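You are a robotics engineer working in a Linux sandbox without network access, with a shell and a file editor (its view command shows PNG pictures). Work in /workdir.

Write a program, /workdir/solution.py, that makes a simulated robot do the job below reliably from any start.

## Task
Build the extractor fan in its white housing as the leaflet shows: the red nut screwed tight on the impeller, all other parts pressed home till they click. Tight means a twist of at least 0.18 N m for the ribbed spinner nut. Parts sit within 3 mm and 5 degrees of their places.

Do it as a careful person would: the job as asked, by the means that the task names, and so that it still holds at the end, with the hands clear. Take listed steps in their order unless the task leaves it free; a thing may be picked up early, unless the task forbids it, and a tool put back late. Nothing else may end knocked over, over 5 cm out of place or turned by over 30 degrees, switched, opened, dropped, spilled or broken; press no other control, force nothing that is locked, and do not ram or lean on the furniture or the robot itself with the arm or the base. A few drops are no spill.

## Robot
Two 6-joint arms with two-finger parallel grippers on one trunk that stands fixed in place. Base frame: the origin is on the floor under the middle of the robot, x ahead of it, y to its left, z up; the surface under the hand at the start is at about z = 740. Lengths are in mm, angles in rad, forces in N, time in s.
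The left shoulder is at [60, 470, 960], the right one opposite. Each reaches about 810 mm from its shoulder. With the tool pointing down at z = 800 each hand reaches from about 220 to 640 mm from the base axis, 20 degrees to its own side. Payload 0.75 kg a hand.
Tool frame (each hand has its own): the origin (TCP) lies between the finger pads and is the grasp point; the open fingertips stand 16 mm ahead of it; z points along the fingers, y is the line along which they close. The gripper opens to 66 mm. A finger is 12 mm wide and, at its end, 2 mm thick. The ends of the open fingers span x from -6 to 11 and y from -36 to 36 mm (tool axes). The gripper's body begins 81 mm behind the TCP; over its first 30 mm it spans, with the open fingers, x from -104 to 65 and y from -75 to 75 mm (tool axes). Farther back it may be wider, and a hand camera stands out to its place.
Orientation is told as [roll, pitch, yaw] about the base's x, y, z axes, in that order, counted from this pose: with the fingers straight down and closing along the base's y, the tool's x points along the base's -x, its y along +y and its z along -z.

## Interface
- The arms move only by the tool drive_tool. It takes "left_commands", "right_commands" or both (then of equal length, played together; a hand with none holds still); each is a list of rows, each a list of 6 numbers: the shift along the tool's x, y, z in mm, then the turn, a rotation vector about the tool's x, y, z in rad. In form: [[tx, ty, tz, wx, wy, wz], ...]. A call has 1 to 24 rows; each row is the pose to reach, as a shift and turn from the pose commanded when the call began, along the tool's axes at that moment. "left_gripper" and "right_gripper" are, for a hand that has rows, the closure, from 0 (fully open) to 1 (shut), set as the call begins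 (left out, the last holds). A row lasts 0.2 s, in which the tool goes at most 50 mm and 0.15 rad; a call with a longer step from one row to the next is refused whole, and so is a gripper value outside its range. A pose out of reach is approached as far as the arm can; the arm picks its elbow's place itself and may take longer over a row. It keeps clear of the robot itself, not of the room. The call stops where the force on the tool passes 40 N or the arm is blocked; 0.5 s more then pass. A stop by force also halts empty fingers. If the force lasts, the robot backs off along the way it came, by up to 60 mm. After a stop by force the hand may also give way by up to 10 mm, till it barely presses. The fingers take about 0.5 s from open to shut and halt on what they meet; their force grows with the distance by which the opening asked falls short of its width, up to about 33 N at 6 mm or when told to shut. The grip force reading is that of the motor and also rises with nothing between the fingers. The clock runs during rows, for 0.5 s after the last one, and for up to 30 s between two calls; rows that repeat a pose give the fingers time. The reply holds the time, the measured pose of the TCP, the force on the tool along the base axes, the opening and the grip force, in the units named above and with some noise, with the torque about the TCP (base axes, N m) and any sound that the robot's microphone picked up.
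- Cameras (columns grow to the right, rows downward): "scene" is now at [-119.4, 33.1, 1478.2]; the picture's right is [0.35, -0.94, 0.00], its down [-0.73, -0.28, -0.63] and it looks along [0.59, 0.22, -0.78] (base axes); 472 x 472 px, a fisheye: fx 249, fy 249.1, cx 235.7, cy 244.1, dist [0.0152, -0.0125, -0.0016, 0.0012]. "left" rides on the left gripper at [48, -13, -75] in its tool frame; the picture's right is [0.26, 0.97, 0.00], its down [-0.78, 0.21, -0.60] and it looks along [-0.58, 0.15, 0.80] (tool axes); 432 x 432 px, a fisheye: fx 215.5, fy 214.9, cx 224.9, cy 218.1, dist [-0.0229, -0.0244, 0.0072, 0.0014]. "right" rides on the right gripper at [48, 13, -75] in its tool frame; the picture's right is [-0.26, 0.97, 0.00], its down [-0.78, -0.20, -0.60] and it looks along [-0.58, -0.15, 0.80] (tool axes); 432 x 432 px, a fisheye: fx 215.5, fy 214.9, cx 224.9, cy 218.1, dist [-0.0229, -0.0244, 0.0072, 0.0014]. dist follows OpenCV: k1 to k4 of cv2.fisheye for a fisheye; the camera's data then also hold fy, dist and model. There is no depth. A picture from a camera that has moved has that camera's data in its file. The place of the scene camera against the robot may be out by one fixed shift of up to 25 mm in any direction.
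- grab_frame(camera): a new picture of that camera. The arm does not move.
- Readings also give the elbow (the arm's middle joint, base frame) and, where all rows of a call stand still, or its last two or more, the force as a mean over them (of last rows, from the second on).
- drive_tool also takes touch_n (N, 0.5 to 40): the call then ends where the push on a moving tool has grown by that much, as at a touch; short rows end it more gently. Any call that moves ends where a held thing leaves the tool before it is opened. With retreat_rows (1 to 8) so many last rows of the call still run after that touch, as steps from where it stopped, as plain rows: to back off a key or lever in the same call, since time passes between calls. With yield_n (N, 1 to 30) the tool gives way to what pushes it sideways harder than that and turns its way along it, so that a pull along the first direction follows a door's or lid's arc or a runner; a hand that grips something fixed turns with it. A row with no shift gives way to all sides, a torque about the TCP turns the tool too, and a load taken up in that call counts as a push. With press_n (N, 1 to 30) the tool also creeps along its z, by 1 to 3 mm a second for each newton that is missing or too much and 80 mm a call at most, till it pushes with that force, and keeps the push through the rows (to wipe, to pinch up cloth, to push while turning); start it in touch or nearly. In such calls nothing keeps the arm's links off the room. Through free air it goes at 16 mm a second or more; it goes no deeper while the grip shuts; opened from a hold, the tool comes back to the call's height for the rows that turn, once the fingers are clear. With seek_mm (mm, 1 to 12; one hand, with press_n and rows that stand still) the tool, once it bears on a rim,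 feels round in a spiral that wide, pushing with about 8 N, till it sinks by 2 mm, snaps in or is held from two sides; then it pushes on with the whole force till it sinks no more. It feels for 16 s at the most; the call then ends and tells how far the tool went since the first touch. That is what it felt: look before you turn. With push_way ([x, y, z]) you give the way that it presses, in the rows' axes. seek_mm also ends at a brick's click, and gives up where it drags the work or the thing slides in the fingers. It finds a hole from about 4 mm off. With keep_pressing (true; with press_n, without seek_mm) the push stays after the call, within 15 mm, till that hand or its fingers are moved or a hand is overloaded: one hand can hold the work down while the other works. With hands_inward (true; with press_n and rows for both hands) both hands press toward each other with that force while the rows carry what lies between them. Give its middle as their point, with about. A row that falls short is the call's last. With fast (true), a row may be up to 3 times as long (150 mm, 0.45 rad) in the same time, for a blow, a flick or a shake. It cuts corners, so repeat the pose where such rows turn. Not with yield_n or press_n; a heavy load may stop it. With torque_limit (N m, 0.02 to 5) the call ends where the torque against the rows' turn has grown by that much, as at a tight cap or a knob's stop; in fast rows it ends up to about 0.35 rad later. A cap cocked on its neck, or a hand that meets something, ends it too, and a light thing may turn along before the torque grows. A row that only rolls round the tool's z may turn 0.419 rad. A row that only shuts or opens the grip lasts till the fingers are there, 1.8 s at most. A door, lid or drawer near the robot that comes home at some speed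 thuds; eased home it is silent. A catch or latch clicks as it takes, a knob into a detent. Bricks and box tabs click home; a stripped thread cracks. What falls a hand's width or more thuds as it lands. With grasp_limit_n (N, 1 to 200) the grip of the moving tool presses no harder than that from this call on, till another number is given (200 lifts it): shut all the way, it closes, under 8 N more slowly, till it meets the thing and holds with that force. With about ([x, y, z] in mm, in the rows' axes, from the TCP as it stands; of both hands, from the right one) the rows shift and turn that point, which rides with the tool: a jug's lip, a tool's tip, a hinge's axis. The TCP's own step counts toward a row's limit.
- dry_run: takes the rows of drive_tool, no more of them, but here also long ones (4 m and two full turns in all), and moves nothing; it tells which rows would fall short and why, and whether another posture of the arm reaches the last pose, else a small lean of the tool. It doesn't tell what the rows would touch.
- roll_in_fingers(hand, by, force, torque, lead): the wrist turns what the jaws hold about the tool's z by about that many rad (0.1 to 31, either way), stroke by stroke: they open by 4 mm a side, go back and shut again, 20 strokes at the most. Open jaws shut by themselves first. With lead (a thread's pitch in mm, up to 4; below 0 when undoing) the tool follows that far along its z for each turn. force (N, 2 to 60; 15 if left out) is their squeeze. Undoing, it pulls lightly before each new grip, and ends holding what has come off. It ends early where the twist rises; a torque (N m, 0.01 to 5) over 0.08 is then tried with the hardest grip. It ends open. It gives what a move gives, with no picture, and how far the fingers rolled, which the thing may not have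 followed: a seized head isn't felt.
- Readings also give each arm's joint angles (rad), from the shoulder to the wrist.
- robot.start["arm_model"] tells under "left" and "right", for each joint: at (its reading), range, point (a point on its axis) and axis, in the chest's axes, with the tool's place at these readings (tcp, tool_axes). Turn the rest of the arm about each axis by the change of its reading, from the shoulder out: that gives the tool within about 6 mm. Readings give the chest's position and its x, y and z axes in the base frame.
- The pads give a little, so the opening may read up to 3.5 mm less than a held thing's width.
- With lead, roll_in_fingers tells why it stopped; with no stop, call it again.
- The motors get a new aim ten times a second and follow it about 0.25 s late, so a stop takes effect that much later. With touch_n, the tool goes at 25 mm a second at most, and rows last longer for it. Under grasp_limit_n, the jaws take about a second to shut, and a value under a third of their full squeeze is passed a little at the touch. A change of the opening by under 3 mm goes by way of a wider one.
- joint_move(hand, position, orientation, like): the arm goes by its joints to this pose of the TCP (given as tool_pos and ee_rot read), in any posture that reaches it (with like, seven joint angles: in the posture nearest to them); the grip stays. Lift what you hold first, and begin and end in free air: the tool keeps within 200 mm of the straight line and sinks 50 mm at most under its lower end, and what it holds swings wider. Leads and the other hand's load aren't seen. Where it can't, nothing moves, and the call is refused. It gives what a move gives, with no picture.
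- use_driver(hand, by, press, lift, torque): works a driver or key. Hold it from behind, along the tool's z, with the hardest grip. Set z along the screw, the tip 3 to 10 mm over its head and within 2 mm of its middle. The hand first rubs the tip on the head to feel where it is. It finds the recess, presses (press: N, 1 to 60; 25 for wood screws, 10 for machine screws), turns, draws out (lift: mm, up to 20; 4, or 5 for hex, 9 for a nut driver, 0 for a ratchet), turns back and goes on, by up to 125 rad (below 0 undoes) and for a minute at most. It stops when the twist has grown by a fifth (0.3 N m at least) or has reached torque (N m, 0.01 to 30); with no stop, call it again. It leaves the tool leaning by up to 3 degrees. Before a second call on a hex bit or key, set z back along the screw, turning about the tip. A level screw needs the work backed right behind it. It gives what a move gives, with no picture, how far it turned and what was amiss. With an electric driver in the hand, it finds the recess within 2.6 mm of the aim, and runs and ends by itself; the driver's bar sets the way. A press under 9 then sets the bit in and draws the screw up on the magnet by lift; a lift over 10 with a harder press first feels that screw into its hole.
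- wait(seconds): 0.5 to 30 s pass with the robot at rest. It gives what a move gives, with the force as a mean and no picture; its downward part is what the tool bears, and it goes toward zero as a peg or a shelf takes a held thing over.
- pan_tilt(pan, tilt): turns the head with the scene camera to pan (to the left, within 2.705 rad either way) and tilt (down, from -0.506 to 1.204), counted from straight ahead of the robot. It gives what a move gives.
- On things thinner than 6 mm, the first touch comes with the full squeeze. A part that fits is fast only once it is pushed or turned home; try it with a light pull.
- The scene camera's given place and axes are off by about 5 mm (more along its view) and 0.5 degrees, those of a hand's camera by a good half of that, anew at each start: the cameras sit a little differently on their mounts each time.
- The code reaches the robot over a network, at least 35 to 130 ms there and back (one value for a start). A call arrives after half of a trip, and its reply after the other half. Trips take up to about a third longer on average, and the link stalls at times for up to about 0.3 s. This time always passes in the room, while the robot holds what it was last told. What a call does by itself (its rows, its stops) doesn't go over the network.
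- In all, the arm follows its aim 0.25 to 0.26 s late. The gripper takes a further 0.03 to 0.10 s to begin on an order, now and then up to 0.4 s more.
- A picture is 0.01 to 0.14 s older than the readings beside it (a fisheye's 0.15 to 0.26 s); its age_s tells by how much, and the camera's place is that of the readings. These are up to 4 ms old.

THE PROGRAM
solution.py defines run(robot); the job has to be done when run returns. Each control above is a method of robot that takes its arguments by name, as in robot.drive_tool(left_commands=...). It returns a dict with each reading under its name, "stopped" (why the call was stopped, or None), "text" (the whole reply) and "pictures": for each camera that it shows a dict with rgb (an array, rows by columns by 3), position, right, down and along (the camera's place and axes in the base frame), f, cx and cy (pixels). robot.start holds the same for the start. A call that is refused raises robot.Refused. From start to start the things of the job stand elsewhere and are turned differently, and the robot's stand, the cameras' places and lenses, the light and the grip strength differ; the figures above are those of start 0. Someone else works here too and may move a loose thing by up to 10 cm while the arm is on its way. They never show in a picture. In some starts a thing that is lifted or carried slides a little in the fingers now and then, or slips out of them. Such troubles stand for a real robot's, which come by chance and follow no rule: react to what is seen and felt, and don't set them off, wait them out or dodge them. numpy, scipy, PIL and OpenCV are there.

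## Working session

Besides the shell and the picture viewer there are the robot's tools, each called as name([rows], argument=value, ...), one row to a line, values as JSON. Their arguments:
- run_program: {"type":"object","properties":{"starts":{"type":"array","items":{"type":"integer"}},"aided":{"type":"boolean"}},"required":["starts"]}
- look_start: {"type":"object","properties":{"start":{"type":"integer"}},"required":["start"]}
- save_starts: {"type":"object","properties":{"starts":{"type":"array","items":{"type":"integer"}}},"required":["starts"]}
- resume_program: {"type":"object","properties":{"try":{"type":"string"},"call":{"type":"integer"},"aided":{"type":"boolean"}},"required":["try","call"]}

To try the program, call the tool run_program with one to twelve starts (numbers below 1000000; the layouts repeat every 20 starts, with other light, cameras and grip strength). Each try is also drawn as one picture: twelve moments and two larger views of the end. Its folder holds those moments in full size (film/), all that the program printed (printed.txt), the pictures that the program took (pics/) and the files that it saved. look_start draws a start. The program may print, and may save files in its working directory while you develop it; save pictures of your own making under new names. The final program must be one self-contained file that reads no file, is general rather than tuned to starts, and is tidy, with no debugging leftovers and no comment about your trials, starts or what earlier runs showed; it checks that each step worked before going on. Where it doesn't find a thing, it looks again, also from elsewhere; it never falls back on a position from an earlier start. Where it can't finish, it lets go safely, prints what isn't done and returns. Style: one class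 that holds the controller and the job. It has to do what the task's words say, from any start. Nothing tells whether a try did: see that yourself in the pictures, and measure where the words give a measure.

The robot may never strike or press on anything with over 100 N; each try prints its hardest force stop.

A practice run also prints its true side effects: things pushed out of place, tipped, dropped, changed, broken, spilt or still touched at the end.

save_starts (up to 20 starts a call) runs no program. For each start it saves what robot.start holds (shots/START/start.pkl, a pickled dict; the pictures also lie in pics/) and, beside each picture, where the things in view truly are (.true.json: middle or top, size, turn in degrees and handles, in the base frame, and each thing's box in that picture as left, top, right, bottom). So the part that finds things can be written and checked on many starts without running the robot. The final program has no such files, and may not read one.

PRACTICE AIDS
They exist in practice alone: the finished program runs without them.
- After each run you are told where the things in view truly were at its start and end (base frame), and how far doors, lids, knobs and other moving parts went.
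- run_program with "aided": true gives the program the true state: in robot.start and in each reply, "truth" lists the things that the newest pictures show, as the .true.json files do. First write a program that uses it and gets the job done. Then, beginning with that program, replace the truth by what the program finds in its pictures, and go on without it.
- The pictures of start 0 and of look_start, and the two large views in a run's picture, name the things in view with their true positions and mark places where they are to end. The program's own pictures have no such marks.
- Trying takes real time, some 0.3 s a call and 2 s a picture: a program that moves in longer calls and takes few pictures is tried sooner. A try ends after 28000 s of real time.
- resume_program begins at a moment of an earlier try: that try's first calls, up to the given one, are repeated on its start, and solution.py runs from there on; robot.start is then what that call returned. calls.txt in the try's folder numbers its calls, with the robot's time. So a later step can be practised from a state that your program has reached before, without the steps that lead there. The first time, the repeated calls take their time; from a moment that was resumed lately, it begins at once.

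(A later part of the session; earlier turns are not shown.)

```bash
cd /workdir && cat src/b_vision.py
```

```text
# ---------------------------------------------------------------- pictures and outlines


def make_picture(data):
    axes = np.array([data['right'], data['down'], data['along']], float).T
    left, _, right = np.linalg.svd(axes)
    told = pose(left @ right, data['position'])
    return Record(rgb=np.asarray(data['rgb'], np.float32), focal=np.array([data['f'], data.get('fy', data['f'])]),
                  centre=np.array([data['cx'], data['cy']]), dist=np.array(data['dist']), told=told, pose=told,
                  blockers=[], classes=None)


def to_pixels(picture, seen):
    """Fisheye projection of points given in the camera's frame."""
    off_axis = np.maximum(np.hypot(seen[..., 0], seen[..., 1]), 1e-9)
    angle = np.arctan2(off_axis, seen[..., 2])
    radius = angle * np.polyval(np.r_[picture.dist[::-1], 1], angle ** 2)
    return picture.centre + picture.focal * (radius / off_axis)[..., None] * seen[..., :2]


def project(picture, points):
    return to_pixels(picture, apply(inverse(picture.pose), points))


def rays(picture, pixels):
    flat = (np.asarray(pixels, float) - picture.centre) / picture.focal
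    radius = angle = norm(flat)
    for _ in range(8):
        angle = radius / np.polyval(np.r_[picture.dist[::-1], 1], angle ** 2)
    seen = np.concatenate([unit(flat) * np.sin(angle)[..., None], np.cos(angle)[..., None]], -1)
    return seen @ picture.pose[:3, :3].T


def on_level(picture, pixels, height):
    way, eye = rays(picture, pixels), picture.pose[:3, 3]
    return eye + way * ((height - eye[2]) / np.minimum(way[..., 2], -1e-3))[..., None]


def sample(image, pixels):
    pixels = pixels.astype(np.float32)
    return cv2.remap(image, pixels[..., 0], pixels[..., 1], cv2.INTER_LINEAR)


def in_frame(picture, pixels, border=4):
    size = np.array(picture.rgb.shape[1::-1])
    inside = (pixels > border).all(-1) & (pixels < size - 1 - border).all(-1)
    return inside & (norm((pixels - picture.centre) / picture.focal) < 1. - border / picture.focal[0])


def circle(radius, centre=(0, 0), corners=32):
    angles = np.arange(corners) * 2 * np.pi / corners
    return radius * np.c_[np.cos(angles), np.sin(angles)] + centre


def rectangle(half_x, half_y, centre=(0, 0)):
    return np.array([[1., -1], [1, 1], [-1, 1], [-1, -1]]) * [half_x, half_y] + centre


def solid(*levels):
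    """A convex body from stacked (height, polygon) levels, with its faces and edges."""
    corner = np.array([np.c_[polygon, np.full(len(polygon), height)] for height, polygon in levels], float)
    following = np.roll(corner, -1, 1)
    sides = unit(np.cross(following[1:] - corner[:-1], corner[1:] - following[:-1]))
    up = np.tile([0., 0, 1], (1, corner.shape[1], 1))
    normal = np.concatenate([-up, sides, up])
    offset = (normal * np.concatenate([corner[:1], corner[:-1], corner[-1:]])).sum(2)
    face = np.arange(offset.size).reshape(offset.shape)
    return Record(normal=normal.reshape(-1, 3), offset=offset.ravel(), corners=corner.reshape(-1, 3),
                  start=np.concatenate([corner, corner[:-1]]).reshape(-1, 3),
                  end=np.concatenate([following, corner[1:]]).reshape(-1, 3),
                  face_a=np.r_[face[:-1].ravel(), face[1:-1].ravel()],
                  face_b=np.r_[face[1:].ravel(), np.roll(face[1:-1], 1, 1).ravel()])


def prism(polygon, bottom, top):
    return solid((bottom, polygon), (top, polygon))


def turned_body(*profile):
    return solid(*[(height, circle(radius)) for height, radius in profile])


def silhouette(body, eye):
    """Starts, ends and outward directions of the edges that bound a convex body as seen from `eye`."""
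    facing = body.normal @ eye > body.offset
    rim = facing[body.face_a] != facing[body.face_b]
    return body.start[rim], body.end[rim], body.normal[body.face_a[rim]] + body.normal[body.face_b[rim]]


def loop(polygon, height):
    """A level polygon as edges, in the form of `silhouette`."""
    start = np.c_[polygon, np.full(len(polygon), height)]
    end = np.roll(start, -1, 0)
    return start, end, np.cross(end - start, [0, 0, 1])


def hidden(body, eye, points, margin=0.):
    """Which points a convex body, grown by `margin`, hides from `eye`."""
    a = body.normal @ eye - body.offset - margin
    b = points @ body.normal.T - body.offset - margin
    crossing = a / np.where(a == b, 1e-9, a - b)
    enter = np.where((a > 0) & (b <= 0), crossing, 0).max(1)
    leave = np.where((a <= 0) & (b > 0), crossing, 1).min(1)
    return (enter < leave) & ~((a > 0) & (b > 0)).any(1)


def unblocked(picture, points, blockers=()):
    free = np.ones(len(points), bool)
    for body, T, margin in list(picture.blockers) + list(blockers):
        back = inverse(T)
        free &= ~hidden(body, apply(back, picture.pose[:3, 3]), apply(back, points), margin)
    return free


def edge_points(picture, model, T, blockers=(), spacing=3.):
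    """Points along the edges of a model at pose T that the picture should show.

    A model's `edges(eye)` lists (starts, ends, outward directions, colour); the colour is a weighting of red, green
    and blue that falls across the edge going outward, or zero for any change. Its `bodies` hide edges behind them.
    """
    eye = apply(inverse(T), picture.pose[:3, 3])
    found = []
    for start, end, outward, colour in model.edges(eye):
        length = norm(project(picture, apply(T, start)) - project(picture, apply(T, end)))
        run = np.r_[0, np.cumsum(np.minimum(length, 400))]
        at = np.arange(spacing / 2, run[-1], spacing)
        i = np.searchsorted(run, at) - 1
        part = (at - run[i]) / (run[i + 1] - run[i])
        found.append((start[i] + (end - start)[i] * part[:, None], (end - start)[i], outward[i],
                      np.tile(colour, (len(i), 1))))
    points, along, outward, colour = (np.concatenate(column) for column in zip(*found))
    pixels = project(picture, apply(T, points))
    own = [(body, T, -.3) for body in model.bodies]
    keep = in_frame(picture, pixels) & unblocked(picture, apply(T, points), own + list(blockers))
    points, pixels = points[keep], pixels[keep]
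    tangent = unit(project(picture, apply(T, points + .01 * unit(along[keep]))) - pixels)
    normal = tangent[:, ::-1] * [1, -1]
    away = project(picture, apply(T, points + .01 * unit(outward[keep]))) - pixels
    normal *= np.sign((normal * away).sum(1))[:, None]
    return Record(points=points, pixels=pixels, normal=normal, colour=colour[keep].astype(np.float32))


def match_edges(picture, edges, reach):
    """Looks across each edge point for the best step; adds where it lies and how much it counts."""
    steps = np.arange(-reach - 1, reach + 1.01, .5)
    line = edges.pixels[:, None] + steps[None, :, None] * edges.normal[:, None]
    aside = (edges.normal[:, ::-1] * [1, -1])[:, None]
    profile = sum(sample(picture.rgb, line + k * aside) for k in (-1, 0, 1)) / 3
    change, steps = profile[:, :-2] - profile[:, 2:], steps[1:-1]
    fall = np.where(edges.colour.any(1)[:, None], (change * edges.colour[:, None]).sum(2), norm(change) / 1.7)
    best = np.argmax((fall * np.exp(-.5 * (steps / reach) ** 2))[:, 1:-1], 1) + 1
    before, peak, after = (fall[np.arange(len(fall)), best + k] for k in (-1, 0, 1))
    offset = steps[best] + .5 * np.clip(.5 * (before - after) / np.minimum(before - 2 * peak + after, -1e-6), -1, 1)
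    edges.found = edges.pixels + offset[:, None] * edges.normal
    edges.weight = np.clip(peak / 20, 0, 1) * (peak > 4) * (peak >= np.maximum(before, after))
    return edges


def edge_error(picture, edges, T):
    return ((edges.found - project(picture, apply(T, edges.points))) * edges.normal).sum(1)


def fit(pictures, model, T, spread, reaches=(6, 4, 2.5, 2), blockers=(), prior=None):
    """Refines a model's pose on its edges in one or more pictures.

    `spread` is how far the pose may stray from `prior` along and about the model's own axes. Returns the pose, the
    information that the pictures hold on it, and the share and number of edge points that agree.
    """
    prior = T if prior is None else prior
    hold = np.diag(1 / np.maximum(spread, 1e-6) ** 2)
    nudges = [from_twist(twist) for twist in np.eye(6) * 1e-4]
    result = Record(pose=T, information=np.zeros((6, 6)), share=0., count=0)
    for reach in reaches:
        views = [(picture, edge_points(picture, model, T, blockers)) for picture in pictures]
        views = [(picture, match_edges(picture, edges, reach)) for picture, edges in views if len(edges.points)]
        if not views:
            return result
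        weight = np.concatenate([edges.weight for _, edges in views])
        for _ in range(3):
            error, *nudged = (np.concatenate([edge_error(picture, edges, T @ nudge) for picture, edges in views])
                              for nudge in [np.eye(4)] + nudges)
            slope = (error - np.array(nudged)).T / 1e-4
            trust = weight / (1 + (error / (reach / 4)) ** 2)
            information = slope.T @ (slope * trust[:, None])
            pull = slope.T @ (trust * error) - hold @ to_twist(inverse(prior) @ T)
            T = T @ from_twist(np.linalg.solve(information + hold, pull))
    agree = (abs(error) < 1.2) & (weight > 0)
    return Record(pose=T, information=information, share=agree.mean(), count=agree.sum())


def slide_into_place(picture, model, T, reach, turns=(0,), scales=(1,), blockers=()):
    """Where the model's outline best fits the picture when slid, turned and scaled: its edge points and pixels."""
    edges = edge_points(picture, model, T, blockers, spacing=4)
    if len(edges.points) < 10:
        return edges, None
    blur = cv2.GaussianBlur(picture.rgb, (0, 0), 2.)
    across, down = cv2.Sobel(blur, -1, 1, 0) / 8, cv2.Sobel(blur, -1, 0, 1) / 8
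    steps = np.arange(-reach, reach + 1, 2)
    slides = np.stack(np.meshgrid(steps, steps), -1).reshape(-1, 2)
    middle, best, best_score = edges.pixels.mean(0), None, -np.inf
    for turn in turns:
        for scale in scales:
            pixels = (edges.pixels - middle) @ rot_z(turn)[:2, :2].T * scale + middle
            tried = pixels[:, None] + slides
            rise = sum((sample(slope, tried) * edges.colour[:, None]).sum(2) * edges.normal[:, k:k + 1]
                       for k, slope in enumerate((across, down)))
            score = np.clip(-rise, -4, 10).sum(0)
            if score.max() > best_score:
                best, best_score = pixels + slides[score.argmax()], score.max()
    return edges, best


def pose_from_pixels(picture, points, pixels, T, spread):
    """The pose near T that puts model points on these pixels."""
    prior, hold = T, np.diag(1 / np.maximum(spread, 1e-6) ** 2)
    for _ in range(5):
        now = project(picture, apply(T, points))
        slope = np.stack([(project(picture, apply(T @ from_twist(twist), points)) - now).ravel() / 1e-4
                          for twist in np.eye(6) * 1e-4], 1)
        pull = slope.T @ (pixels - now).ravel() - hold @ to_twist(inverse(prior) @ T)
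        T = T @ from_twist(np.linalg.solve(slope.T @ slope + hold, pull))
    return T


def ramp(values, start, end):
    return np.clip((values - start) / (end - start), 0, 1)


def colour_classes(picture, table_height):
    """How much each pixel looks like each kind of surface, judged against the table's own colour; NaN if unseen."""
    rows, columns = picture.rgb.shape[:2]
    pixels = np.stack(np.meshgrid(np.arange(0, columns, 3), np.arange(0, rows, 3)), -1).reshape(-1, 2)
    places = on_level(picture, pixels, table_height + 10)
    seen = in_frame(picture, pixels) & (rays(picture, pixels)[:, 2] < -.1) & unblocked(picture, places)
    tone = np.log(cv2.GaussianBlur(picture.rgb, (0, 0), .7) + 6)
    table = tone[pixels[:, 1], pixels[:, 0]][seen & (norm(places[:, :2] - [550, 0]) < 520)]
    blueness = table[:, 2] - table[:, 0]
    tone = tone - np.median(table[blueness > np.percentile(blueness, 85) - .12], 0)
    warm, green, light = tone @ np.float32([1, 0, -1]), tone @ np.float32([-1, 2, -1]), tone.mean(2)
    plain = ramp(abs(green), .35, .2)
    neutral = ramp(warm, .1, .22) * ramp(warm, .7, .5) * plain
    classes = {'table': ramp(warm, .22, .1) * plain * ramp(light, -1.1, -.8), 'dark': ramp(light, -.45, -.9) * plain,
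               'grey': neutral * ramp(light, -1.1, -.8), 'white': neutral * ramp(light, .1, .3),
               'warm': ramp(warm, .45, .75) * ramp(green, -.45, -.25), 'green': ramp(green, .25, .7),
               'red': ramp(warm, .45, .75) * ramp(green, -.25, -.5)}
    seen = np.kron(seen.reshape(-1, len(range(0, columns, 3))), np.ones((3, 3)))[:rows, :columns]
    return {name: np.where(seen, image, np.nan).astype(np.float32) for name, image in classes.items()}


def likeness(picture, marks, places, axes):
    """For each place, how well the picture shows the colours of a model's marks there; NaN where it can't tell."""
    score = np.ones(len(places))
    for name, points in marks:
        pixels = project(picture, places[:, None] + points @ axes.T).astype(np.float32)
        values = cv2.remap(picture.classes[name], pixels[..., 0], pixels[..., 1], cv2.INTER_NEAREST,
                           borderValue=np.nan)
        known = np.isfinite(values).sum(1)
        score *= np.where(known > .4 * len(points), np.nansum(values, 1) / np.maximum(known, 1), np.nan)
    return score


def search(pictures, model, places, yaws, count=3):
    """The likeliest upright poses of a model among these places and yaws, each with its score."""
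    scores = np.array([[likeness(picture, model.marks, places, rot_z(yaw)) for picture in pictures] for yaw in yaws])
    scores = np.nansum(scores, 1) / np.maximum(np.isfinite(scores).sum(1), 1)
    found = []
    for _ in range(count):
        turn, at = np.unravel_index(scores.argmax(), scores.shape)
        near = norm(places - places[at]) < 12
        weight = ramp(scores[turn], .85 * scores[turn, at], scores[turn, at] + 1e-6) * near + 1e-9 * near
        found.append((scores[turn, at], pose(rot_z(yaws[turn]), weight @ places / weight.sum())))
        scores[:, norm(places - places[at]) < 25] = 0
    return found
```

```bash
cd /workdir && cat src/c_models.py
```

```text
# ---------------------------------------------------------------- the things

TABLE = 740.
PLATE = 65.                                                          # top of the housing above the table
ANY, BRIGHT, DARK = np.zeros(3), np.full(3, 1 / 3), np.full(3, -1 / 3)
WHITE_ON_BLUE, DARK_ON_WHITE, WARM = np.array([1, 0, -.3]), np.array([0, 0, -1.]), np.array([.8, 0, -.8])
RED, GREEN = np.array([.8, -.4, -.4]), np.array([-.5, 1, -.5])
NOTCHES = np.arange(-2, 3) * 28.                                     # where the slats stand in their stand
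SLOTS = np.arange(-2, 3) * 19.                                       # and where in the cover


def finger_bodies(width):
    shape = ((-90, -26, 24, 0, 28), (-45, -30, 30, 0, 27), (16.5, -3, 10, 0, 2.5))
    return [solid(*[(z, rectangle((x1 - x0) / 2, (y1 - y0) / 2, ((x0 + x1) / 2, side * (width + y0 + y1) / 2)))
                    for z, x0, x1, y0, y1 in shape]) for side in (1, -1)]


HAND_BODIES = [prism(rectangle(28, 76), -135, -78), prism(rectangle(22, 38, (44, 0)), -100, -71),
               prism(rectangle(40, 36, (-65, 0)), -135, -81), prism(rectangle(32, 40), -240, -135)]


def skin(bodies, spacing=10.):
    """Points along the edges of some bodies."""
    return np.unique(np.concatenate([np.linspace(start, end, int(norm(end - start) / spacing) + 2)
                                     for body in bodies for start, end in zip(body.start, body.end)]).round(1), axis=0)


@lru_cache(None)
def hand_skin(width):
    return np.concatenate([skin(finger_bodies(width), 5.), skin(HAND_BODIES)])


def distance(body, T, points):
    """The least distance from points to a convex body at pose T; a little short beside its edges."""
    local = apply(inverse(T), points)
    low, high = body.corners.min(0), body.corners.max(0)
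    boxed = np.maximum(low - local, local - high).max(1)
    near = boxed < max(boxed.min(), 0) + 25
    return np.maximum((local[near] @ body.normal.T - body.offset).max(1), boxed[near]).min()


def clearance(points, obstacles):
    """How far points stay from the obstacles and the table, to which they may come a little nearer."""
    return min([points[:, 2].min() - TABLE + 6] + [distance(body, T, points) for body, T in obstacles])


def ring(radius, height, corners=10):
    return np.c_[circle(radius, corners=corners), np.full(corners, height)]


def grid(xs, ys, height):
    return np.array([[x, y, height] for x in xs for y in ys], float)


def frame(half_x, half_y, height):
    """Corners and middles of the sides of a level rectangle."""
    return np.delete(grid((-half_x, 0, half_x), (-half_y, 0, half_y), height), 4, 0)


def turns(count, period):
    return [pose(rot_z(period * k / count)) for k in range(count)]


def plain_model(body, colour, marks, period):
    """A part that is one convex body of one colour; `period` is the turn after which it looks the same, 0 if round."""
    return Record(edges=lambda eye: [(*silhouette(body, eye), colour)], bodies=[body], hull=body, marks=marks,
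                  period=period, starts=turns(6, period) if period else [np.eye(4)])


def housing_model():
    sockets = [prism(circle(12.2, (0, 72.2)), 0, 6.7), prism(rectangle(23.45, 11.4, (0, -72.2)), 0, 6.7),
               prism(rectangle(12.3, 17.35, (-72.1, 0)), 0, 6.9)]
    plate = prism(rectangle(93.1, 93.1), -2.8, 0)

    def edges(eye):
        return ([(*silhouette(socket, eye), DARK_ON_WHITE) for socket in sockets]
                + [(*silhouette(plate, eye), WHITE_ON_BLUE), (*loop(circle(50.4, corners=72), 0), DARK)])
    posts = [prism(rectangle(8, 8, centre), 0, 13) for centre in rectangle(82, 82)]
    return Record(edges=edges, bodies=sockets, hull=prism(rectangle(93.1, 93.1), -PLATE, 0), posts=posts)


def motor_model():
    can = turned_body((0, 21), (29, 21), (30, 20))
    boss = turned_body((30, 9), (36.3, 9), (37, 8.3))
    shaft = turned_body((37, 4), (71, 4), (72, 3))

    def edges(eye):
        band = [(*loop(circle(21.1), height)[:2], np.tile([0, 0, way], (32, 1)), DARK_ON_WHITE)
                for height, way in ((14.9, -1), (22.7, 1))]
        return band + [(*silhouette(can, eye), ANY), (*silhouette(boss, eye), DARK), (*silhouette(shaft, eye), ANY)]
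    return Record(edges=edges, bodies=[can, boss, shaft], hull=turned_body((0, 21), (30, 21), (72, 4)), period=0,
                  starts=[np.eye(4)],
                  marks=[('grey', ring(15, 30)), ('dark', ring(7, 34)), ('table', ring(38, 20))])


def impeller_model():
    hub, neck = turned_body((0, 18), (15.5, 18)), turned_body((15.5, 13.6), (25.3, 13.6), (26, 12.9))
    strip = rectangle(14.7, .5, (32.8, 0))
    blades = [solid(*[(height, strip @ rot_z(angle + lag)[:2, :2].T) for height, lag in ((2.8, -.63), (15.6, 0))])
              for angle in np.arange(7) * 2 * np.pi / 7]

    def edges(eye):
        return ([(*silhouette(body, eye), ANY) for body in blades + [neck]]
                + [(*loop(circle(17.8), 15.3), ANY), (*loop(circle(4.3), 26), DARK)])
    return Record(edges=edges, bodies=blades + [hub, neck], hull=turned_body((0, 48), (16, 48), (26, 14)),
                  period=2 * np.pi / 7, starts=turns(4, 2 * np.pi / 7),
                  marks=[('grey', ring(10, 26)), ('grey', ring(32, 9, 16)), ('table', ring(58, 8))])


def cover_model():
    shell = prism(rectangle(93.1, 93.1), 0, 42)
    teeth = [prism(rectangle(6.5, 3.8, (x, y)), 28, 42) for x in SLOTS[1:] - 9.5 for y in (-60.5, 60.5)]

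    def edges(eye):
        start, end, outward = loop(rectangle(56.7, 56.8), 42)
        near = ((start - eye) * outward).sum(1) < 0
        gaps = [loop(rectangle(3, 3.3, (x, y)), 42) for x in SLOTS for y in (-60.5, 60.5)]
        return [(*silhouette(shell, eye), WHITE_ON_BLUE), (start[near], end[near], -outward[near], BRIGHT),
                (*(np.concatenate([gap[k][::2] for gap in gaps]) for k in range(3)), DARK)]
    return Record(edges=edges, bodies=[], hull=shell, period=np.pi, teeth=teeth, starts=turns(2, np.pi),
                  marks=[('white', np.r_[frame(66, 70, 42), frame(84, 84, 42)]), ('table', frame(116, 116, 30)),
                         ('table', frame(20, 20, 42))])


def stand_model(notches):
    """The stand with slats in the given notches."""
    base = prism(rectangle(70, 50), 0, 10)
    slats = [prism(rectangle(2.5, 63.5, (NOTCHES[k], 0)), 10, 30) for k in notches]

    def edges(eye):
        return ([(*silhouette(base, eye), WARM)]
                + [(*loop(rectangle(2.5, 63.5, (NOTCHES[k], 0)), 30), BRIGHT) for k in notches])
    return Record(edges=edges, bodies=slats, hull=prism(rectangle(70, 64), 0, 30), period=np.pi,
                  starts=[shift(x) for x in (0, -28, -14, 14, 28)],
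                  marks=[('warm', grid((-66, -42, -14, 14, 42, 66), (-42, 0, 42), 12)),
                         ('table', np.r_[grid((-84, 84), (-40, 0, 40), 12), grid((-42, -14, 14, 42), (-66, 66), 12)])])


HOUSING = housing_model()
MODELS = {
    'motor': motor_model(),
    'impeller': impeller_model(),
    'nut': plain_model(turned_body((0, 13.3), (10, 13.3), (16, 7.6)), RED,
                       [('red', ring(8, 11)), ('table', ring(26, 9))], 0),
    'capacitor': plain_model(turned_body((0, 9), (23.7, 9), (25, 8)), WARM,
                             [('warm', np.r_[ring(4, 4, 4), ring(4, 11, 4)]), ('table', ring(24, 13))], 0),
    'timer': plain_model(prism(rectangle(20, 8), 0, 24), GREEN,
                         [('green', grid((-16, -9, 9, 16), (-4, 4), 20)), ('table', frame(32, 20, 15))], np.pi),
    'switch': plain_model(prism(rectangle(9, 14), 0, 23), DARK,
                          [('dark', grid((-5, 5), (-10, 0, 10), 12)), ('table', frame(21, 26, 12))], np.pi),
    'cover': cover_model(),
    'stand': stand_model(range(5)),
    'slat': plain_model(prism(rectangle(2.5, 63.5), 0, 20), ANY,
                        [('grey', grid((0,), np.arange(-55, 56, 22), 19)), ('table', grid((-22, 22), (-40, 0, 40), 10))],
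                        np.pi)}
```

```bash
cd /workdir && cat src/d_control.py
```

```text
class FanBuilder:
    """Calibrates and drives the two soft arms, finds the parts and puts the fan together."""

    def __init__(self, robot):
        self.robot = robot
        self.heard = ''
        self.arms = {hand: Record(offset=np.zeros(6), mount=MOUNT[hand], trim=np.zeros((2, 6)), q=None, aim=None,
                                  part=None, held=None) for hand in HANDS}
        self.housing = shift(575, 0, TABLE + PLATE)
        self.sightings = []
        self.places = {}
        self.done = []
        self.take_reading(robot.start)
        for arm in self.arms.values():
            arm.aim = arm.q.copy()

    # ------------------------------------------------------------ readings and true poses

    def take_reading(self, reply):
        self.reply = reply
        for hand, arm in self.arms.items():
            axes = Rotation.from_euler('xyz', reply[hand + '_ee_rot']).as_matrix() @ DOWN
            coarse = np.delete(reply[hand + '_joint angles'], 2) * [-SIDE[hand], 1, 1, -SIDE[hand], 1, -SIDE[hand]]
            arm.q = solve(hand, pose(axes, reply[hand + '_tool_pos']), coarse)
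            arm.width = reply[hand + '_grip_width']

    def true_angles(self, hand, q, offset=None):
        return q + (self.arms[hand].offset if offset is None else offset) + SAG * weight_torque(hand, q)

    def tool(self, hand):
        """Where the tool truly is."""
        return forward(hand, self.true_angles(hand, self.arms[hand].q))

    def motor_angles(self, hand, T, near=None):
        """The readings at which the tool truly has pose T."""
        true = solve(hand, T, near)
        return true - self.arms[hand].offset - SAG * weight_torque(hand, true)

    def reachable(self, hand, T, spare=.09):
        q = self.motor_angles(hand, T)
        return bool((q > LOWEST + spare).all() and (q < HIGHEST - spare).all()
                    and q[2] > .45 and q[4] > .25 and abs(q[3]) < 2.4)

    def obstacles(self, ignore=()):
        """The convex bodies on the table, each with its pose."""
        found = [(MODELS[name].hull, T) for name, T in self.places.items() if name not in ignore]
        if 'housing' not in ignore:
            found += [(body, self.housing) for body in [HOUSING.hull] + HOUSING.posts + HOUSING.bodies]
        return found

    def hand_bodies(self, hand):
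        tool = self.tool(hand)
        return [(body, tool) for body in finger_bodies(self.arms[hand].width) + HAND_BODIES]

    def room(self, T, width, obstacles):
        """How far a hand at pose T stays from the table and from the obstacles."""
        return clearance(apply(T, hand_skin(round(width))), obstacles)

    # ------------------------------------------------------------ moving

    def send(self, hand, aims, width=None, **options):
        """Plays a list of joint aims, one a row, splitting steps that are too long. Tells whether all were played."""
        arm = self.arms[hand]
        path, waiting = [arm.aim], [np.clip(aim, LOWEST, HIGHEST) for aim in aims[::-1]]
        while waiting:
            step = to_twist(inverse(forward(hand, path[-1])) @ forward(hand, waiting[-1]))
            if norm(step[:3]) > 47 or norm(step[3:]) > .14:
                waiting.append((path[-1] + waiting[-1]) / 2)
            else:
                path.append(waiting.pop())
        if width is not None:
            options[hand + '_gripper'] = float(np.clip(1 - width / OPENING, 0, 1))
        for first in range(1, len(path), 24):
            back, part = inverse(forward(hand, arm.aim)), path[first:first + 24]
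            options[hand + '_commands'] = [to_twist(back @ forward(hand, aim)).tolist() for aim in part]
            self.take_reading(self.robot.drive_tool(**options))
            self.heard += self.reply['text']
            if self.reply['stopped']:
                self.note('stopped', self.reply['stopped'])
                arm.aim = arm.q + slack(hand, arm.q)[0]
                self.reset_aim(hand)
                return False
            arm.aim = part[-1]
        return True

    def reset_aim(self, hand):
        """Gives the present aim again in absolute terms, since rows only ever add to it."""
        T = forward(hand, self.arms[hand].aim)
        self.take_reading(self.robot.joint_move(
            hand=hand, position=T[:3, 3].tolist(),
            orientation=Rotation.from_matrix(T[:3, :3] @ DOWN).as_euler('xyz').tolist()))

    def follow(self, hand, path, width=None, push=None, rest=1):
        """Takes the joints along a path, leading each by what its friction needs.

        `push` is a force and a torque (N, N m, base axes, at the TCP) to bear on what the hand touches.
        """
        arm = self.arms[hand]
        start, last, aims = arm.q, arm.q, []
        for q in path:
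            way = np.sign(q - last) * (abs(q - last) > 2e-4)
            middle, half = slack(hand, q)
            aims.append(q + middle + arm.trim[0] + way * (half + arm.trim[1]))
            if push is not None:
                aims[-1] += jacobian(hand, q).T @ (push * np.repeat([1e-3, 1], 3)) / STIFFNESS
            last = np.where(way != 0, q, last)
        done = self.send(hand, aims + aims[-1:] * rest, width)
        if done and push is None:
            miss = np.clip(last - arm.q, -.01, .01) * abs(way) + .003 * way * (abs(arm.q - start) < 3e-4)
            arm.trim = np.clip(arm.trim + .12 * miss * [np.ones(6), way], -.012, .012)
        return done

    def move(self, hand, goal, speed=20., **options):
        """Straight to a true pose, at `speed` mm a row."""
        start, q = self.tool(hand), self.arms[hand].q
        gap = to_twist(inverse(start) @ goal)
        rows = int(max(norm(gap[:3]) / speed, norm(gap[3:]) / (speed * .004))) + 1
        path = []
        for k in range(rows):
            q = self.motor_angles(hand, between(start, goal, (k + 1) / rows), q)
            path.append(q)
        return self.follow(hand, path, **options)

    def correction(self, hand, goal, point, within):
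        """How far `point` (tool frame) is from where the goal has it, and a change of few joints that mends it."""
        now = self.tool(hand)
        miss = np.r_[apply(goal, point) - apply(now, point), to_twist(goal @ inverse(now))[3:]] / within
        slope = jacobian(hand, self.arms[hand].q)
        slope[:3] += np.cross(slope[3:].T, now[:3, :3] @ point).T
        slope /= within[:, None]
        free = np.ones(6, bool)
        for _ in range(6):
            change = np.zeros(6)
            change[free] = np.linalg.solve(slope[:, free].T @ slope[:, free] + 300 * np.eye(free.sum()),
                                           slope[:, free].T @ miss)
            effect = np.where(free, abs(change) * norm(slope.T), np.inf)
            if effect.min() > .5 or free.sum() == 1:
                break
            free[effect.argmin()] = False
        return miss, change * free

    def settle(self, hand, goal, across=.6, along=1.5, turn=.012, point=TIP, tries=8):
        """Creeps till `point` (tool frame) is where the goal has it, within so much across and along the vertical."""
        within = np.array([across, across, along, turn, turn, turn])
        for left in range(tries, -1, -1):
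            miss, change = self.correction(hand, goal, point, within)
            if abs(miss).max() < 1 or not left or not self.follow(hand, [self.arms[hand].q + change]):
                break
        self.note('settled', hand, tries - left, miss * within * [1, 1, 1, 57, 57, 57])
        return abs(miss).max() < 1

    def way(self, hand, start, goal, speed):
        """A path by the joints between two true poses, never lower than the straight way."""
        first, last = self.motor_angles(hand, start, self.arms[hand].q), self.motor_angles(hand, goal)
        gap = to_twist(inverse(start) @ goal)
        rows = int(max(norm(gap[:3]) / speed, max(norm(gap[3:]), abs(last - first).max()) / (speed * .0035))) + 1
        path = []
        for part in np.linspace(0, 1, rows + 1):
            q = first + (last - first) * part
            T = forward(hand, self.true_angles(hand, q))
            sunk = start[2, 3] + (goal[2, 3] - start[2, 3]) * part - T[2, 3]
            path.append(self.motor_angles(hand, shift(z=sunk) @ T, q) if sunk > .5 else q)
        return path

    def go(self, hand, goal, width=None, speed=35.):
        """Up, across and down to a true pose, as low as keeps the hand and its load clear of everything."""
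        arm, start = self.arms[hand], self.tool(hand)
        obstacles = self.obstacles() + self.hand_bodies(OTHER[hand])
        points = hand_skin(round(max(arm.width, width or 0)))
        if arm.part:
            points = np.r_[points, apply(arm.held, skin([MODELS[arm.part].hull]))]
        for rise in range(0, 240, 15):
            level = min(start[2, 3], goal[2, 3]) + rise
            ends = [shift(z=max(level - T[2, 3], 0)) @ T for T in (start, goal)]
            if min(clearance(apply(forward(hand, self.true_angles(hand, q)), points), obstacles)
                   for q in self.way(hand, *ends, 25.)) > 14:
                break
        self.note('go', hand, rise, goal)
        if ends[0][2, 3] > start[2, 3] and not self.move(hand, ends[0], rest=0):
            return False
        if not self.follow(hand, self.way(hand, self.tool(hand), ends[1], speed), width):
            return False
        return ends[1][2, 3] == goal[2, 3] or self.move(hand, goal)

    def set_jaws(self, hand, width, rows=3, **options):
        return self.send(hand, [self.arms[hand].aim] * rows, width, **options)

    def relax(self, hand):
        """Takes all load off the hand without moving it."""
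        self.follow(hand, [self.arms[hand].q], push=np.zeros(6))
```

```bash
cd /workdir && cat src/e_seeing.py
```

```text
    # ------------------------------------------------------------ seeing and calibrating

    def look(self, hand):
        """A picture from a hand at rest, with the camera's true pose and both hands as things that hide others."""
        arm = self.arms[hand]
        self.take_reading(self.robot.wait(seconds=.5))
        picture = make_picture(self.robot.grab_frame(camera=hand)['pictures'][hand])
        picture.hand, picture.q = hand, arm.q.copy()
        picture.pose = self.tool(hand) @ arm.mount
        picture.blockers = [(body, T, 1.5) for body, T in self.hand_bodies(hand)[:2] + self.hand_bodies(OTHER[hand])]
        self.note('picture', picture)
        return picture

    def viewpoint(self, hand, target, distance, axes, below=0.):
        """The tool pose with these axes whose camera sees `target` from that far, `below` degrees under its axis."""
        camera = pose(axes) @ self.arms[hand].mount
        sight = rotation(np.radians(below) * axes[:, 1]) @ camera[:3, 2]
        return pose(axes, target - distance * sight - camera[:3, 3])

    def sight_housing(self, picture, rough):
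        """Fits the housing in a picture and keeps the camera's pose against it for the calibration."""
        T, loose = self.housing, np.array([30, 30, 30, .2, .2, .2])
        if rough:
            edges, pixels = slide_into_place(picture, HOUSING, T, 44, (-.1, -.05, 0, .05, .1), (.92, 1, 1.08))
            if pixels is None:
                return False
            T = pose_from_pixels(picture, edges.points, pixels, T, np.array([3, 3, 3, .006, .006, .006]))
        found = fit([picture], HOUSING, T, loose, (10, 7, 5, 3, 2, 2) if rough else (6, 4, 2.5, 2))
        self.note('housing', picture.hand, found.share, found.count)
        if found.share < .45 or found.count < 80:
            return False
        noise = np.linalg.inv(found.information + np.diag(loose ** -2)) + np.diag([.2] * 3 + [.001] * 3) ** 2
        self.sightings.append(Record(hand=picture.hand, q=picture.q, seen=inverse(picture.pose) @ found.pose,
                                     whiten=np.linalg.cholesky(np.linalg.inv(noise)).T))
        return True

    def calibrate(self):
        """Fits joint offsets, camera mounts and the housing's pose to all sightings."""
        spread = np.r_[30, 30, 4, .05, np.tile([.03, .02, .04, .08, .08, .08, 2, 2, 2, .006, .006, .006], 2)]
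        sagged = [self.true_angles(s.hand, s.q, 0.) for s in self.sightings]

        def unpack(x):
            housing = pose(rot_z(x[3]), x[:3] + [575, 0, TABLE + PLATE])
            return housing, {hand: (x[at:at + 6], MOUNT[hand] @ from_twist(x[at + 6:at + 12]))
                             for hand, at in zip(HANDS, (4, 16))}

        def errors(x):
            housing, arms = unpack(x)
            return np.array([s.whiten @ to_twist(inverse(forward(s.hand, q + arms[s.hand][0]) @ arms[s.hand][1] @ s.seen)
                                                 @ housing) for s, q in zip(self.sightings, sagged)])

        x, trust = np.zeros(len(spread)), np.ones(len(self.sightings))
        for turn in range(6):
            error = errors(x)
            slope = np.stack([(errors(x + nudge) - error) * 1e3 for nudge in np.diag(spread) * 1e-3], -1)
            if turn > 1:
                trust = 1 / np.sqrt(1 + norm(error) ** 2 / 25)
            slope = (slope * trust[:, None, None]).reshape(-1, len(x))
            pull = slope.T @ (error * trust[:, None]).ravel() + x / spread
            x = x - spread * np.linalg.solve(slope.T @ slope + np.eye(len(x)), pull)
        self.housing, arms = unpack(x)
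        for hand, arm in self.arms.items():
            arm.offset, arm.mount = arms[hand]
        self.note('calibrated', x[:4], np.degrees(x[4:10]), x[10:13], np.degrees(x[16:22]), x[22:25], norm(error))

    def rest(self, hand):
        self.go(hand, pose(leaning(-20 * SIDE[hand], 10), [400, 330 * SIDE[hand], 980]), OPENING)

    def learn_arms(self):
        """Looks at the housing from many sides with each hand, and calibrates on that."""
        views = ((40, 20, 0, 300), (5, 15, 10, 260), (40, 25, 0, 190), (75, 20, -10, 230), (40, 5, -25, 220),
                 (10, 30, 0, 170), (45, 35, 20, 210), (70, 10, 15, 190), (35, 10, 0, 170))
        for hand in HANDS:
            self.reset_aim(hand)
            self.rest(hand)
        for hand in HANDS:
            side = SIDE[hand]
            for number, (heading, lean, sway, distance) in enumerate(views):
                goal = self.viewpoint(hand, self.housing[:3, 3], distance, leaning(-side * heading, lean, side * sway))
                goal[2, 3] = max(goal[2, 3], TABLE + PLATE + 70)
                while not self.reachable(hand, goal, .07):
                    goal[:2, 3] += 5 * unit(SHOULDER[hand] - goal[:3, 3])[:2]
                self.follow(hand, self.way(hand, self.tool(hand), goal, 35.))
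                if self.sight_housing(self.look(hand), rough=number < 5):
                    self.calibrate()
            self.rest(hand)

    # ------------------------------------------------------------ finding things

    def hiders(self, ignore=()):
        """What may hide a part from a camera."""
        return [(body, T, 1.) for name, T in self.places.items() if name not in ignore
                for body in MODELS[name].bodies or [MODELS[name].hull]]

    def spot(self, pictures, name, places):
        """Searches these places on the table for a part; notes where it stands, if the pictures leave no doubt."""
        model = MODELS[name]
        for picture in pictures:
            if picture.classes is None:
                picture.blockers = picture.blockers + [(HOUSING.hull, self.housing, 3.)]
                picture.classes = colour_classes(picture, TABLE)
        yaws = np.arange(-6, 6) * np.pi / 12 if model.period == np.pi else [0]
        score, T = search(pictures, model, places, yaws, 1)[0]
        guesses = [T @ start for start in model.starts] + [self.places[name]] * (name in self.places)
        found = max((self.refine(pictures, name, guess, (8, 6, 4, 2.5, 1.5), rise=1.) for guess in guesses),
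                    key=lambda option: option.count * option.share)
        self.note('spot', name, score, found.share, found.count, found.pose)
        if score < .2 or found.share < .3:
            return False
        self.places[name] = found.pose
        return True

    def refine(self, pictures, name, T, reaches=(5, 3, 2, 1.5), rise=2.):
        """Fits a part that stands on the table."""
        model = MODELS[name]
        spread = np.array([6, 6, rise, 1e-6, 1e-6, .3 if model.period else 1e-6])
        prior = pose(T[:3, :3], np.r_[T[:2, 3], TABLE])
        return fit(pictures, model, T, spread, reaches, self.hiders([name]), prior)

    def survey(self, hand, names):
        """Looks over one side of the table from above."""
        side, pictures = SIDE[hand], []
        for place, heading, lean in (((400, 300, 1000), 10, -10), ((470, 380, 980), 10, 0), ((400, 250, 1000), 50, -10)):
            self.go(hand, pose(leaning(-side * heading, lean), np.multiply(place, [1, side, 1])), OPENING)
            pictures.append(self.look(hand))
        for name in names:
            self.places.pop(name, None)
        places = grid(np.arange(280, 850, 4.), np.arange(-60, 580, 4.) * side, TABLE)
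        return all([self.spot(pictures, name, places) for name in names])

    def align(self, picture, blockers):
        """Corrects a picture's camera pose by what it shows of the housing."""
        found = fit([picture], HOUSING, self.housing, np.array([1, 1, 1, .004, .004, .004]), (5, 3, 2, 1.5),
                    blockers + self.hiders())
        self.note('align', picture.hand, found.share, found.count, to_twist(inverse(self.housing) @ found.pose) * [1, 1, 1, 57, 57, 57])
        if found.count > 40:
            picture.pose = self.housing @ inverse(found.pose) @ picture.pose

    def watch(self, hand, target, busy):
        """Brings a hand to where its camera sees `target`, clear of the other hand at the poses `busy`."""
        others = [(body, T) for T in busy for body in finger_bodies(OPENING) + HAND_BODIES]
        for distance in (170, 200, 230, 270):
            for heading, lean in product((60, 75, 45, 90, 30), (37, 45, 30, 20)):
                goal = self.viewpoint(hand, target, distance, leaning(-SIDE[hand] * heading, lean), 12)
                if self.reachable(hand, goal, .07) and self.room(goal, OPENING, others + self.obstacles()) > 22:
                    self.note('watch', hand, distance, heading, lean)
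                    return self.go(hand, goal, OPENING)
        return False

    def measure_held(self, hand, both=True):
        """Finds how a part sits in the fingers, as seen against the housing."""
        arm = self.arms[hand]
        model = MODELS[arm.part]
        pictures = [self.look(camera) for camera in ([hand, OTHER[hand]] if both else [hand])]
        T = self.tool(hand) @ arm.held
        for picture in pictures:
            self.align(picture, [(model.hull, T, 4.)])
        found = fit(pictures, model, T, np.array([4, 4, 4, .06, .06, .06 if model.period else 1e-6]), (8, 5, 3, 2, 1.5),
                    self.hiders())
        self.note('held', arm.part, found.share, found.count, to_twist(inverse(T) @ found.pose) * [1, 1, 1, 57, 57, 57],
                  inverse(self.housing) @ found.pose)
        if found.share > .4:
            arm.held = inverse(self.tool(hand)) @ found.pose
        return found.share > .4
```

```bash
cd /workdir && cat src/f_handling.py src/g_job.py dev/hooks.py dev/e7.py
```

```text
    # ------------------------------------------------------------ picking up

    def pick(self, hand, name, plan, across):
        """Grips a part that is `across` wide, at the tool pose which `plan` gives for its place."""
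        arm = self.arms[hand]
        for attempt in range(6):
            if name not in self.places and not self.survey(hand, [name]):
                continue
            goal, width = plan(self.places[name])
            self.go(hand, shift(z=70) @ goal, OPENING)
            pictures = [self.look(hand)]
            around = grid(np.arange(-120, 121, 3.), np.arange(-120, 121, 3.), 0) + [*self.places[name][:2, 3], TABLE]
            if not self.spot(pictures, name, around):
                del self.places[name]
                continue
            first, (goal, width) = goal, plan(self.places[name])
            if norm(to_twist(inverse(first) @ goal) * [1, 1, 1, 60, 60, 60]) > 25:
                continue
            grip = inverse(self.places[name]) @ goal
            for height in (30, 6):
                self.move(hand, shift(z=height) @ self.places[name] @ grip, width=width)
                pictures.append(self.look(hand))
                found = self.refine(pictures, name, self.places[name])
                self.note('near', name, found.share, found.count, found.pose)
                self.places[name] = found.pose
            self.settle(hand, self.places[name] @ grip, across=1., along=1., turn=.02)
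            self.set_jaws(hand, across + 10, 1)
            self.set_jaws(hand, 0, 3)
            self.note('gripped', name, arm.width)
            if abs(arm.width - across + 1) < 3:
                place = self.places.pop(name)
                arm.part, arm.held = name, inverse(self.tool(hand)) @ place
                arm.held[1, 3] = inverse(grip)[1, 3]
                return True
            self.set_jaws(hand, width)
        return False

    def release(self, hand, width):
        arm = self.arms[hand]
        self.relax(hand)
        self.places[arm.part] = self.tool(hand) @ arm.held
        self.set_jaws(hand, width)
        arm.part = None

    # ------------------------------------------------------------ putting in

    def offset(self, hand, seat):
        """How far the held part is shifted and turned from its seat."""
        return to_twist(inverse(seat) @ self.tool(hand) @ self.arms[hand].held)

    def step_to(self, hand, part, force=None):
        """One short move that takes the held part to a pose, bearing down with `force` if that is given."""
        arm = self.arms[hand]
        push = None if force is None else np.array([0, 0, -force, 0, 0, 0])
        return self.follow(hand, [self.motor_angles(hand, part @ inverse(arm.held), arm.q)], push=push)

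    def approach(self, hand, seat, height, within=.7):
        """Brings the held part down, or up, to `height` above its seat, and lines it up there."""
        arm = self.arms[hand]
        if self.offset(hand, seat)[2] > height + 9:
            self.move(hand, shift(z=height + 6) @ seat @ inverse(arm.held), speed=10)
        self.step_to(hand, shift(z=height + .4 * max(self.offset(hand, seat)[2] - height, 0)) @ seat)
        return self.settle(hand, shift(z=height) @ seat @ inverse(arm.held), within, point=arm.held[:3, 3])

    def lower(self, hand, seat, until, limit, force=0., step=3.):
        """Lowers the held part toward its seat till it is at height `until`, snaps in, or bears `limit` N."""
        height = self.offset(hand, seat)[2]
        for _ in range(40):
            moved = self.step_to(hand, shift(z=height - (step if force < 6 else 1)) @ seat, force)
            before, height = height, self.offset(hand, seat)[2]
            self.note('lower', force, self.offset(hand, seat) * [1, 1, 1, 57, 57, 57], self.reply[hand + '_force'], self.arms[hand].width)
            if not moved or height < until or self.snapped():
                break
            if before - height < .3 * step:
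                if force >= limit:
                    break
                force = min(force + max(2.5, force / 4), limit)
            elif before - height > .8 * step:
                force = max(force - 2.5, 0)
        return height

    def snapped(self):
        return 'snap' in self.heard or 'click' in self.heard

    def present(self, hand, seat, height):
        """Holds the part over its seat, where both cameras measure it."""
        arm = self.arms[hand]
        hover = shift(z=height) @ seat @ inverse(arm.held)
        self.go(hand, hover, speed=25)
        self.watch(OTHER[hand], apply(seat, [0, 0, height]), [hover, seat @ inverse(arm.held)])
        self.settle(hand, hover, across=2, along=3, turn=.03, tries=3)
        return self.measure_held(hand)

    def insert(self, hand, seat, rim, limit=14.):
        """Feels the held part past the rim, which is `rim` above its seat, and pushes it on till it snaps in."""
        self.heard = ''
        for aside in ((0, 0), (0, 0), (1.5, 0), (-1.5, 0), (0, 1.5), (0, -1.5)):
            self.approach(hand, seat @ shift(*aside), rim + 3)
            if self.lower(hand, seat @ shift(*aside), rim - 4, 5.) < rim - 4 or self.snapped():
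                if not self.snapped():
                    self.lower(hand, seat, -6, limit)
                break
        return self.snapped()

    def press(self, hand, point, axes, width=0., limit=25.):
        """Presses straight down on a point with the fingertips, `width` apart, till something snaps in."""
        arm = self.arms[hand]
        goal, seat = pose(axes, point - axes @ TIP), pose(None, point)
        self.go(hand, shift(z=22) @ goal, width)
        arm.held = inverse(goal) @ seat
        self.heard = ''
        self.approach(hand, seat, 5, within=1.)
        self.lower(hand, seat, -6, limit)
        self.relax(hand)
        self.move(hand, shift(z=25) @ self.tool(hand))
        return self.snapped()

    # ------------------------------------------------------------ the job

    def round_grip(self, hand, name, corner, leans):
        """A plan for gripping a round part with the fingers' lowest corner `corner` mm above its foot."""
        def plan(place):
            obstacles, best = self.obstacles([name]), (-np.inf, None, None)
            for lean, turn, width in product(leans, (0, -15, 15, -30, 30, -50, 50, -70, 70), (OPENING, 45)):
                axes = leaning(bearing(hand, place[:3, 3]) + turn, lean)
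                goal = pose(axes, place[:3, 3] + [0, 0, corner] + 3 * unit(axes[:, 2] * [1, 1, 0]) - axes @ TIP)
                if self.reachable(hand, goal, .06):
                    room = self.room(goal, width, obstacles)
                    if room > 8:
                        return goal, width
                    best = max(best, (room, goal, width), key=lambda option: option[0])
            return best[1:]
        return plan

    def seat_for(self, hand, place):
        """The pose at a place on the housing for a round held part, turned so that the arm reaches it best."""
        tool = self.tool(hand)
        place = apply(self.housing, place)
        turn = np.radians(bearing(hand, place) - heading_of(tool))
        return pose(rot_z(yaw_of(tool @ self.arms[hand].held) + turn), place)

    def nut_grip(self, hand, axis, turn):
        """The tool pose around the nut on the shaft, `turn` degrees off the arm's own direction."""
        axes = leaning(bearing(hand, axis) + turn, 50)
        return pose(axes, axis + 3 * unit(axes[:, 2] * [1, 1, 0]) - axes @ TIP)

    def arc(self, hand, axis, degrees, rise=0.):
        """A path that turns the hand about a vertical line."""
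        start, path = self.tool(hand), [self.arms[hand].q]
        for part in np.linspace(0, 1, int(abs(degrees) / 5.5) + 2)[1:]:
            T = shift(z=rise * part) @ turned(start, rot_z(np.radians(degrees * part)), axis)
            path.append(self.motor_angles(hand, T, path[-1]))
        return path[1:]

    def regrip_nut(self, hand, axis):
        """Opens, turns back, and shuts gently on the nut again."""
        goal = self.nut_grip(hand, axis, 32)
        self.set_jaws(hand, 34, 1)
        tool = self.tool(hand)
        self.follow(hand, self.arc(hand, axis, heading_of(goal) - heading_of(tool), (goal - tool)[2, 3]))
        self.settle(hand, goal, 1.2, 1.2, .04, tries=4)
        self.set_jaws(hand, 0, 2, grasp_limit_n=7.5)


import pickle as _pickle, traceback as _tb, time as _time, base64 as _b64
np.set_printoptions(precision=2,suppress=True,linewidth=220,legacy='1.25')
_LOG=open('log.txt','w'); _PICS=[]
def _fmt(a):
    if isinstance(a,np.ndarray) and a.shape==(4,4): return 'T'+str(np.round(np.r_[a[:3,3],np.degrees(to_twist(a)[3:])],1))
    if isinstance(a,(float,np.floating)): return '%.2f'%a
    return str(a).replace('\n','')
def _state(b): return {k:v for k,v in vars(b).items() if k not in('robot','reply','heard')}
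def _note(self,*a):
    if a[0]=='picture':
        p=a[1]; p.index=len(_PICS); _PICS.append(p); p.tools={h:self.tool(h) for h in HANDS}; p.places=dict(self.places); p.held={h:(x.part,x.held) for h,x in self.arms.items()}; a=('picture',p.index,p.hand)
    if a[0]=='checkpoint':
        self.take_reading(self.robot.wait(seconds=.5)); _pickle.dump((self.robot.n,_state(self)),open('ck_%s.pkl'%a[1],'wb'))
    _LOG.write('%.1f c%d '%(self.reply['time'],getattr(self.robot,'n',0))+' '.join(_fmt(x) for x in a)+'\n'); _LOG.flush()
FanBuilder.note=_note
class _Count:
    def __init__(s,r): s._r=r; s.n=0; s.start=r.start; s.Refused=r.Refused; s.replies=[]
    def __getattr__(s,k):
        f=getattr(s._r,k)
        def g(**kw):
            r=f(**kw); s.n+=1
            s.replies.append((k,kw,{a:b for a,b in r.items() if a!='pictures'}))
            extra=[l for l in r['text'].split('\n') if not any(l.startswith(w) for w in ('left','right','time','chest','head','taken','stops so','waited'))]
            if extra: _LOG.write('   c%d !! %s\n'%(s.n,' | '.join(extra)[:300]))
            if k=='grab_frame' and r.get('truth'):
                T=r['truth']['things'] if isinstance(r['truth'],dict) else r['truth']
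                now={(t['name'],*t['centre'],t['yaw'],t['tilt']) for t in T}; new=now-getattr(_Count,'seen',set()); _Count.seen=now|getattr(_Count,'seen',set())
                if new and s.n>8: _LOG.write('   truth '+'; '.join('%s %d %d %d y%d t%d'%t for t in sorted(new))+'\n')
            return r
        return g
def _dump(b):
    pics=[{k:(v.astype(np.uint8) if k=='rgb' else None if k=='classes' else v) for k,v in vars(p).items() if not k.startswith('_')} for p in _PICS]
    _pickle.dump(dict(pics=pics,replies=b.robot.replies,state=_state(b)),open('dump.pkl','wb'))
def run(robot):
    b=FanBuilder(_Count(robot))
    if _RESUME:
        b.robot.n,st=_pickle.loads(_b64.b64decode(_RESUME)); b.__dict__.update(st); b.take_reading(robot.start)
    try: experiment(b)
    except Exception: _LOG.write(_tb.format_exc()); print(_tb.format_exc()[-600:])
    _LOG.flush(); _dump(b)
def experiment(b):
    h='right'; arm=b.arms[h]
    axis=apply(b.housing,(0,0,12))
    b.regrip_nut(h,axis)
    b.follow(h,[arm.q],push=np.array([0,0,-2.,0,0,0]))
    b.set_jaws(h,0,3,grasp_limit_n=200)
    start=b.tool(h); h0=heading_of(start)
    for k in range(0,24):
        q=b.motor_angles(h,turned(start,rot_z(np.radians(-2.5*k)),axis),arm.q)
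        b.follow(h,[q],push=np.array([0,0,-7.,0,0,0]))
        r=b.reply
        b.note('t',k*2.5,h0-heading_of(b.tool(h)),arm.width,r['right_finger_force'],(q-arm.q)*1e3,(b.tool(h)-start)[:3,3],r['right_moment'])
        if k%2==0: b.look(h)
```

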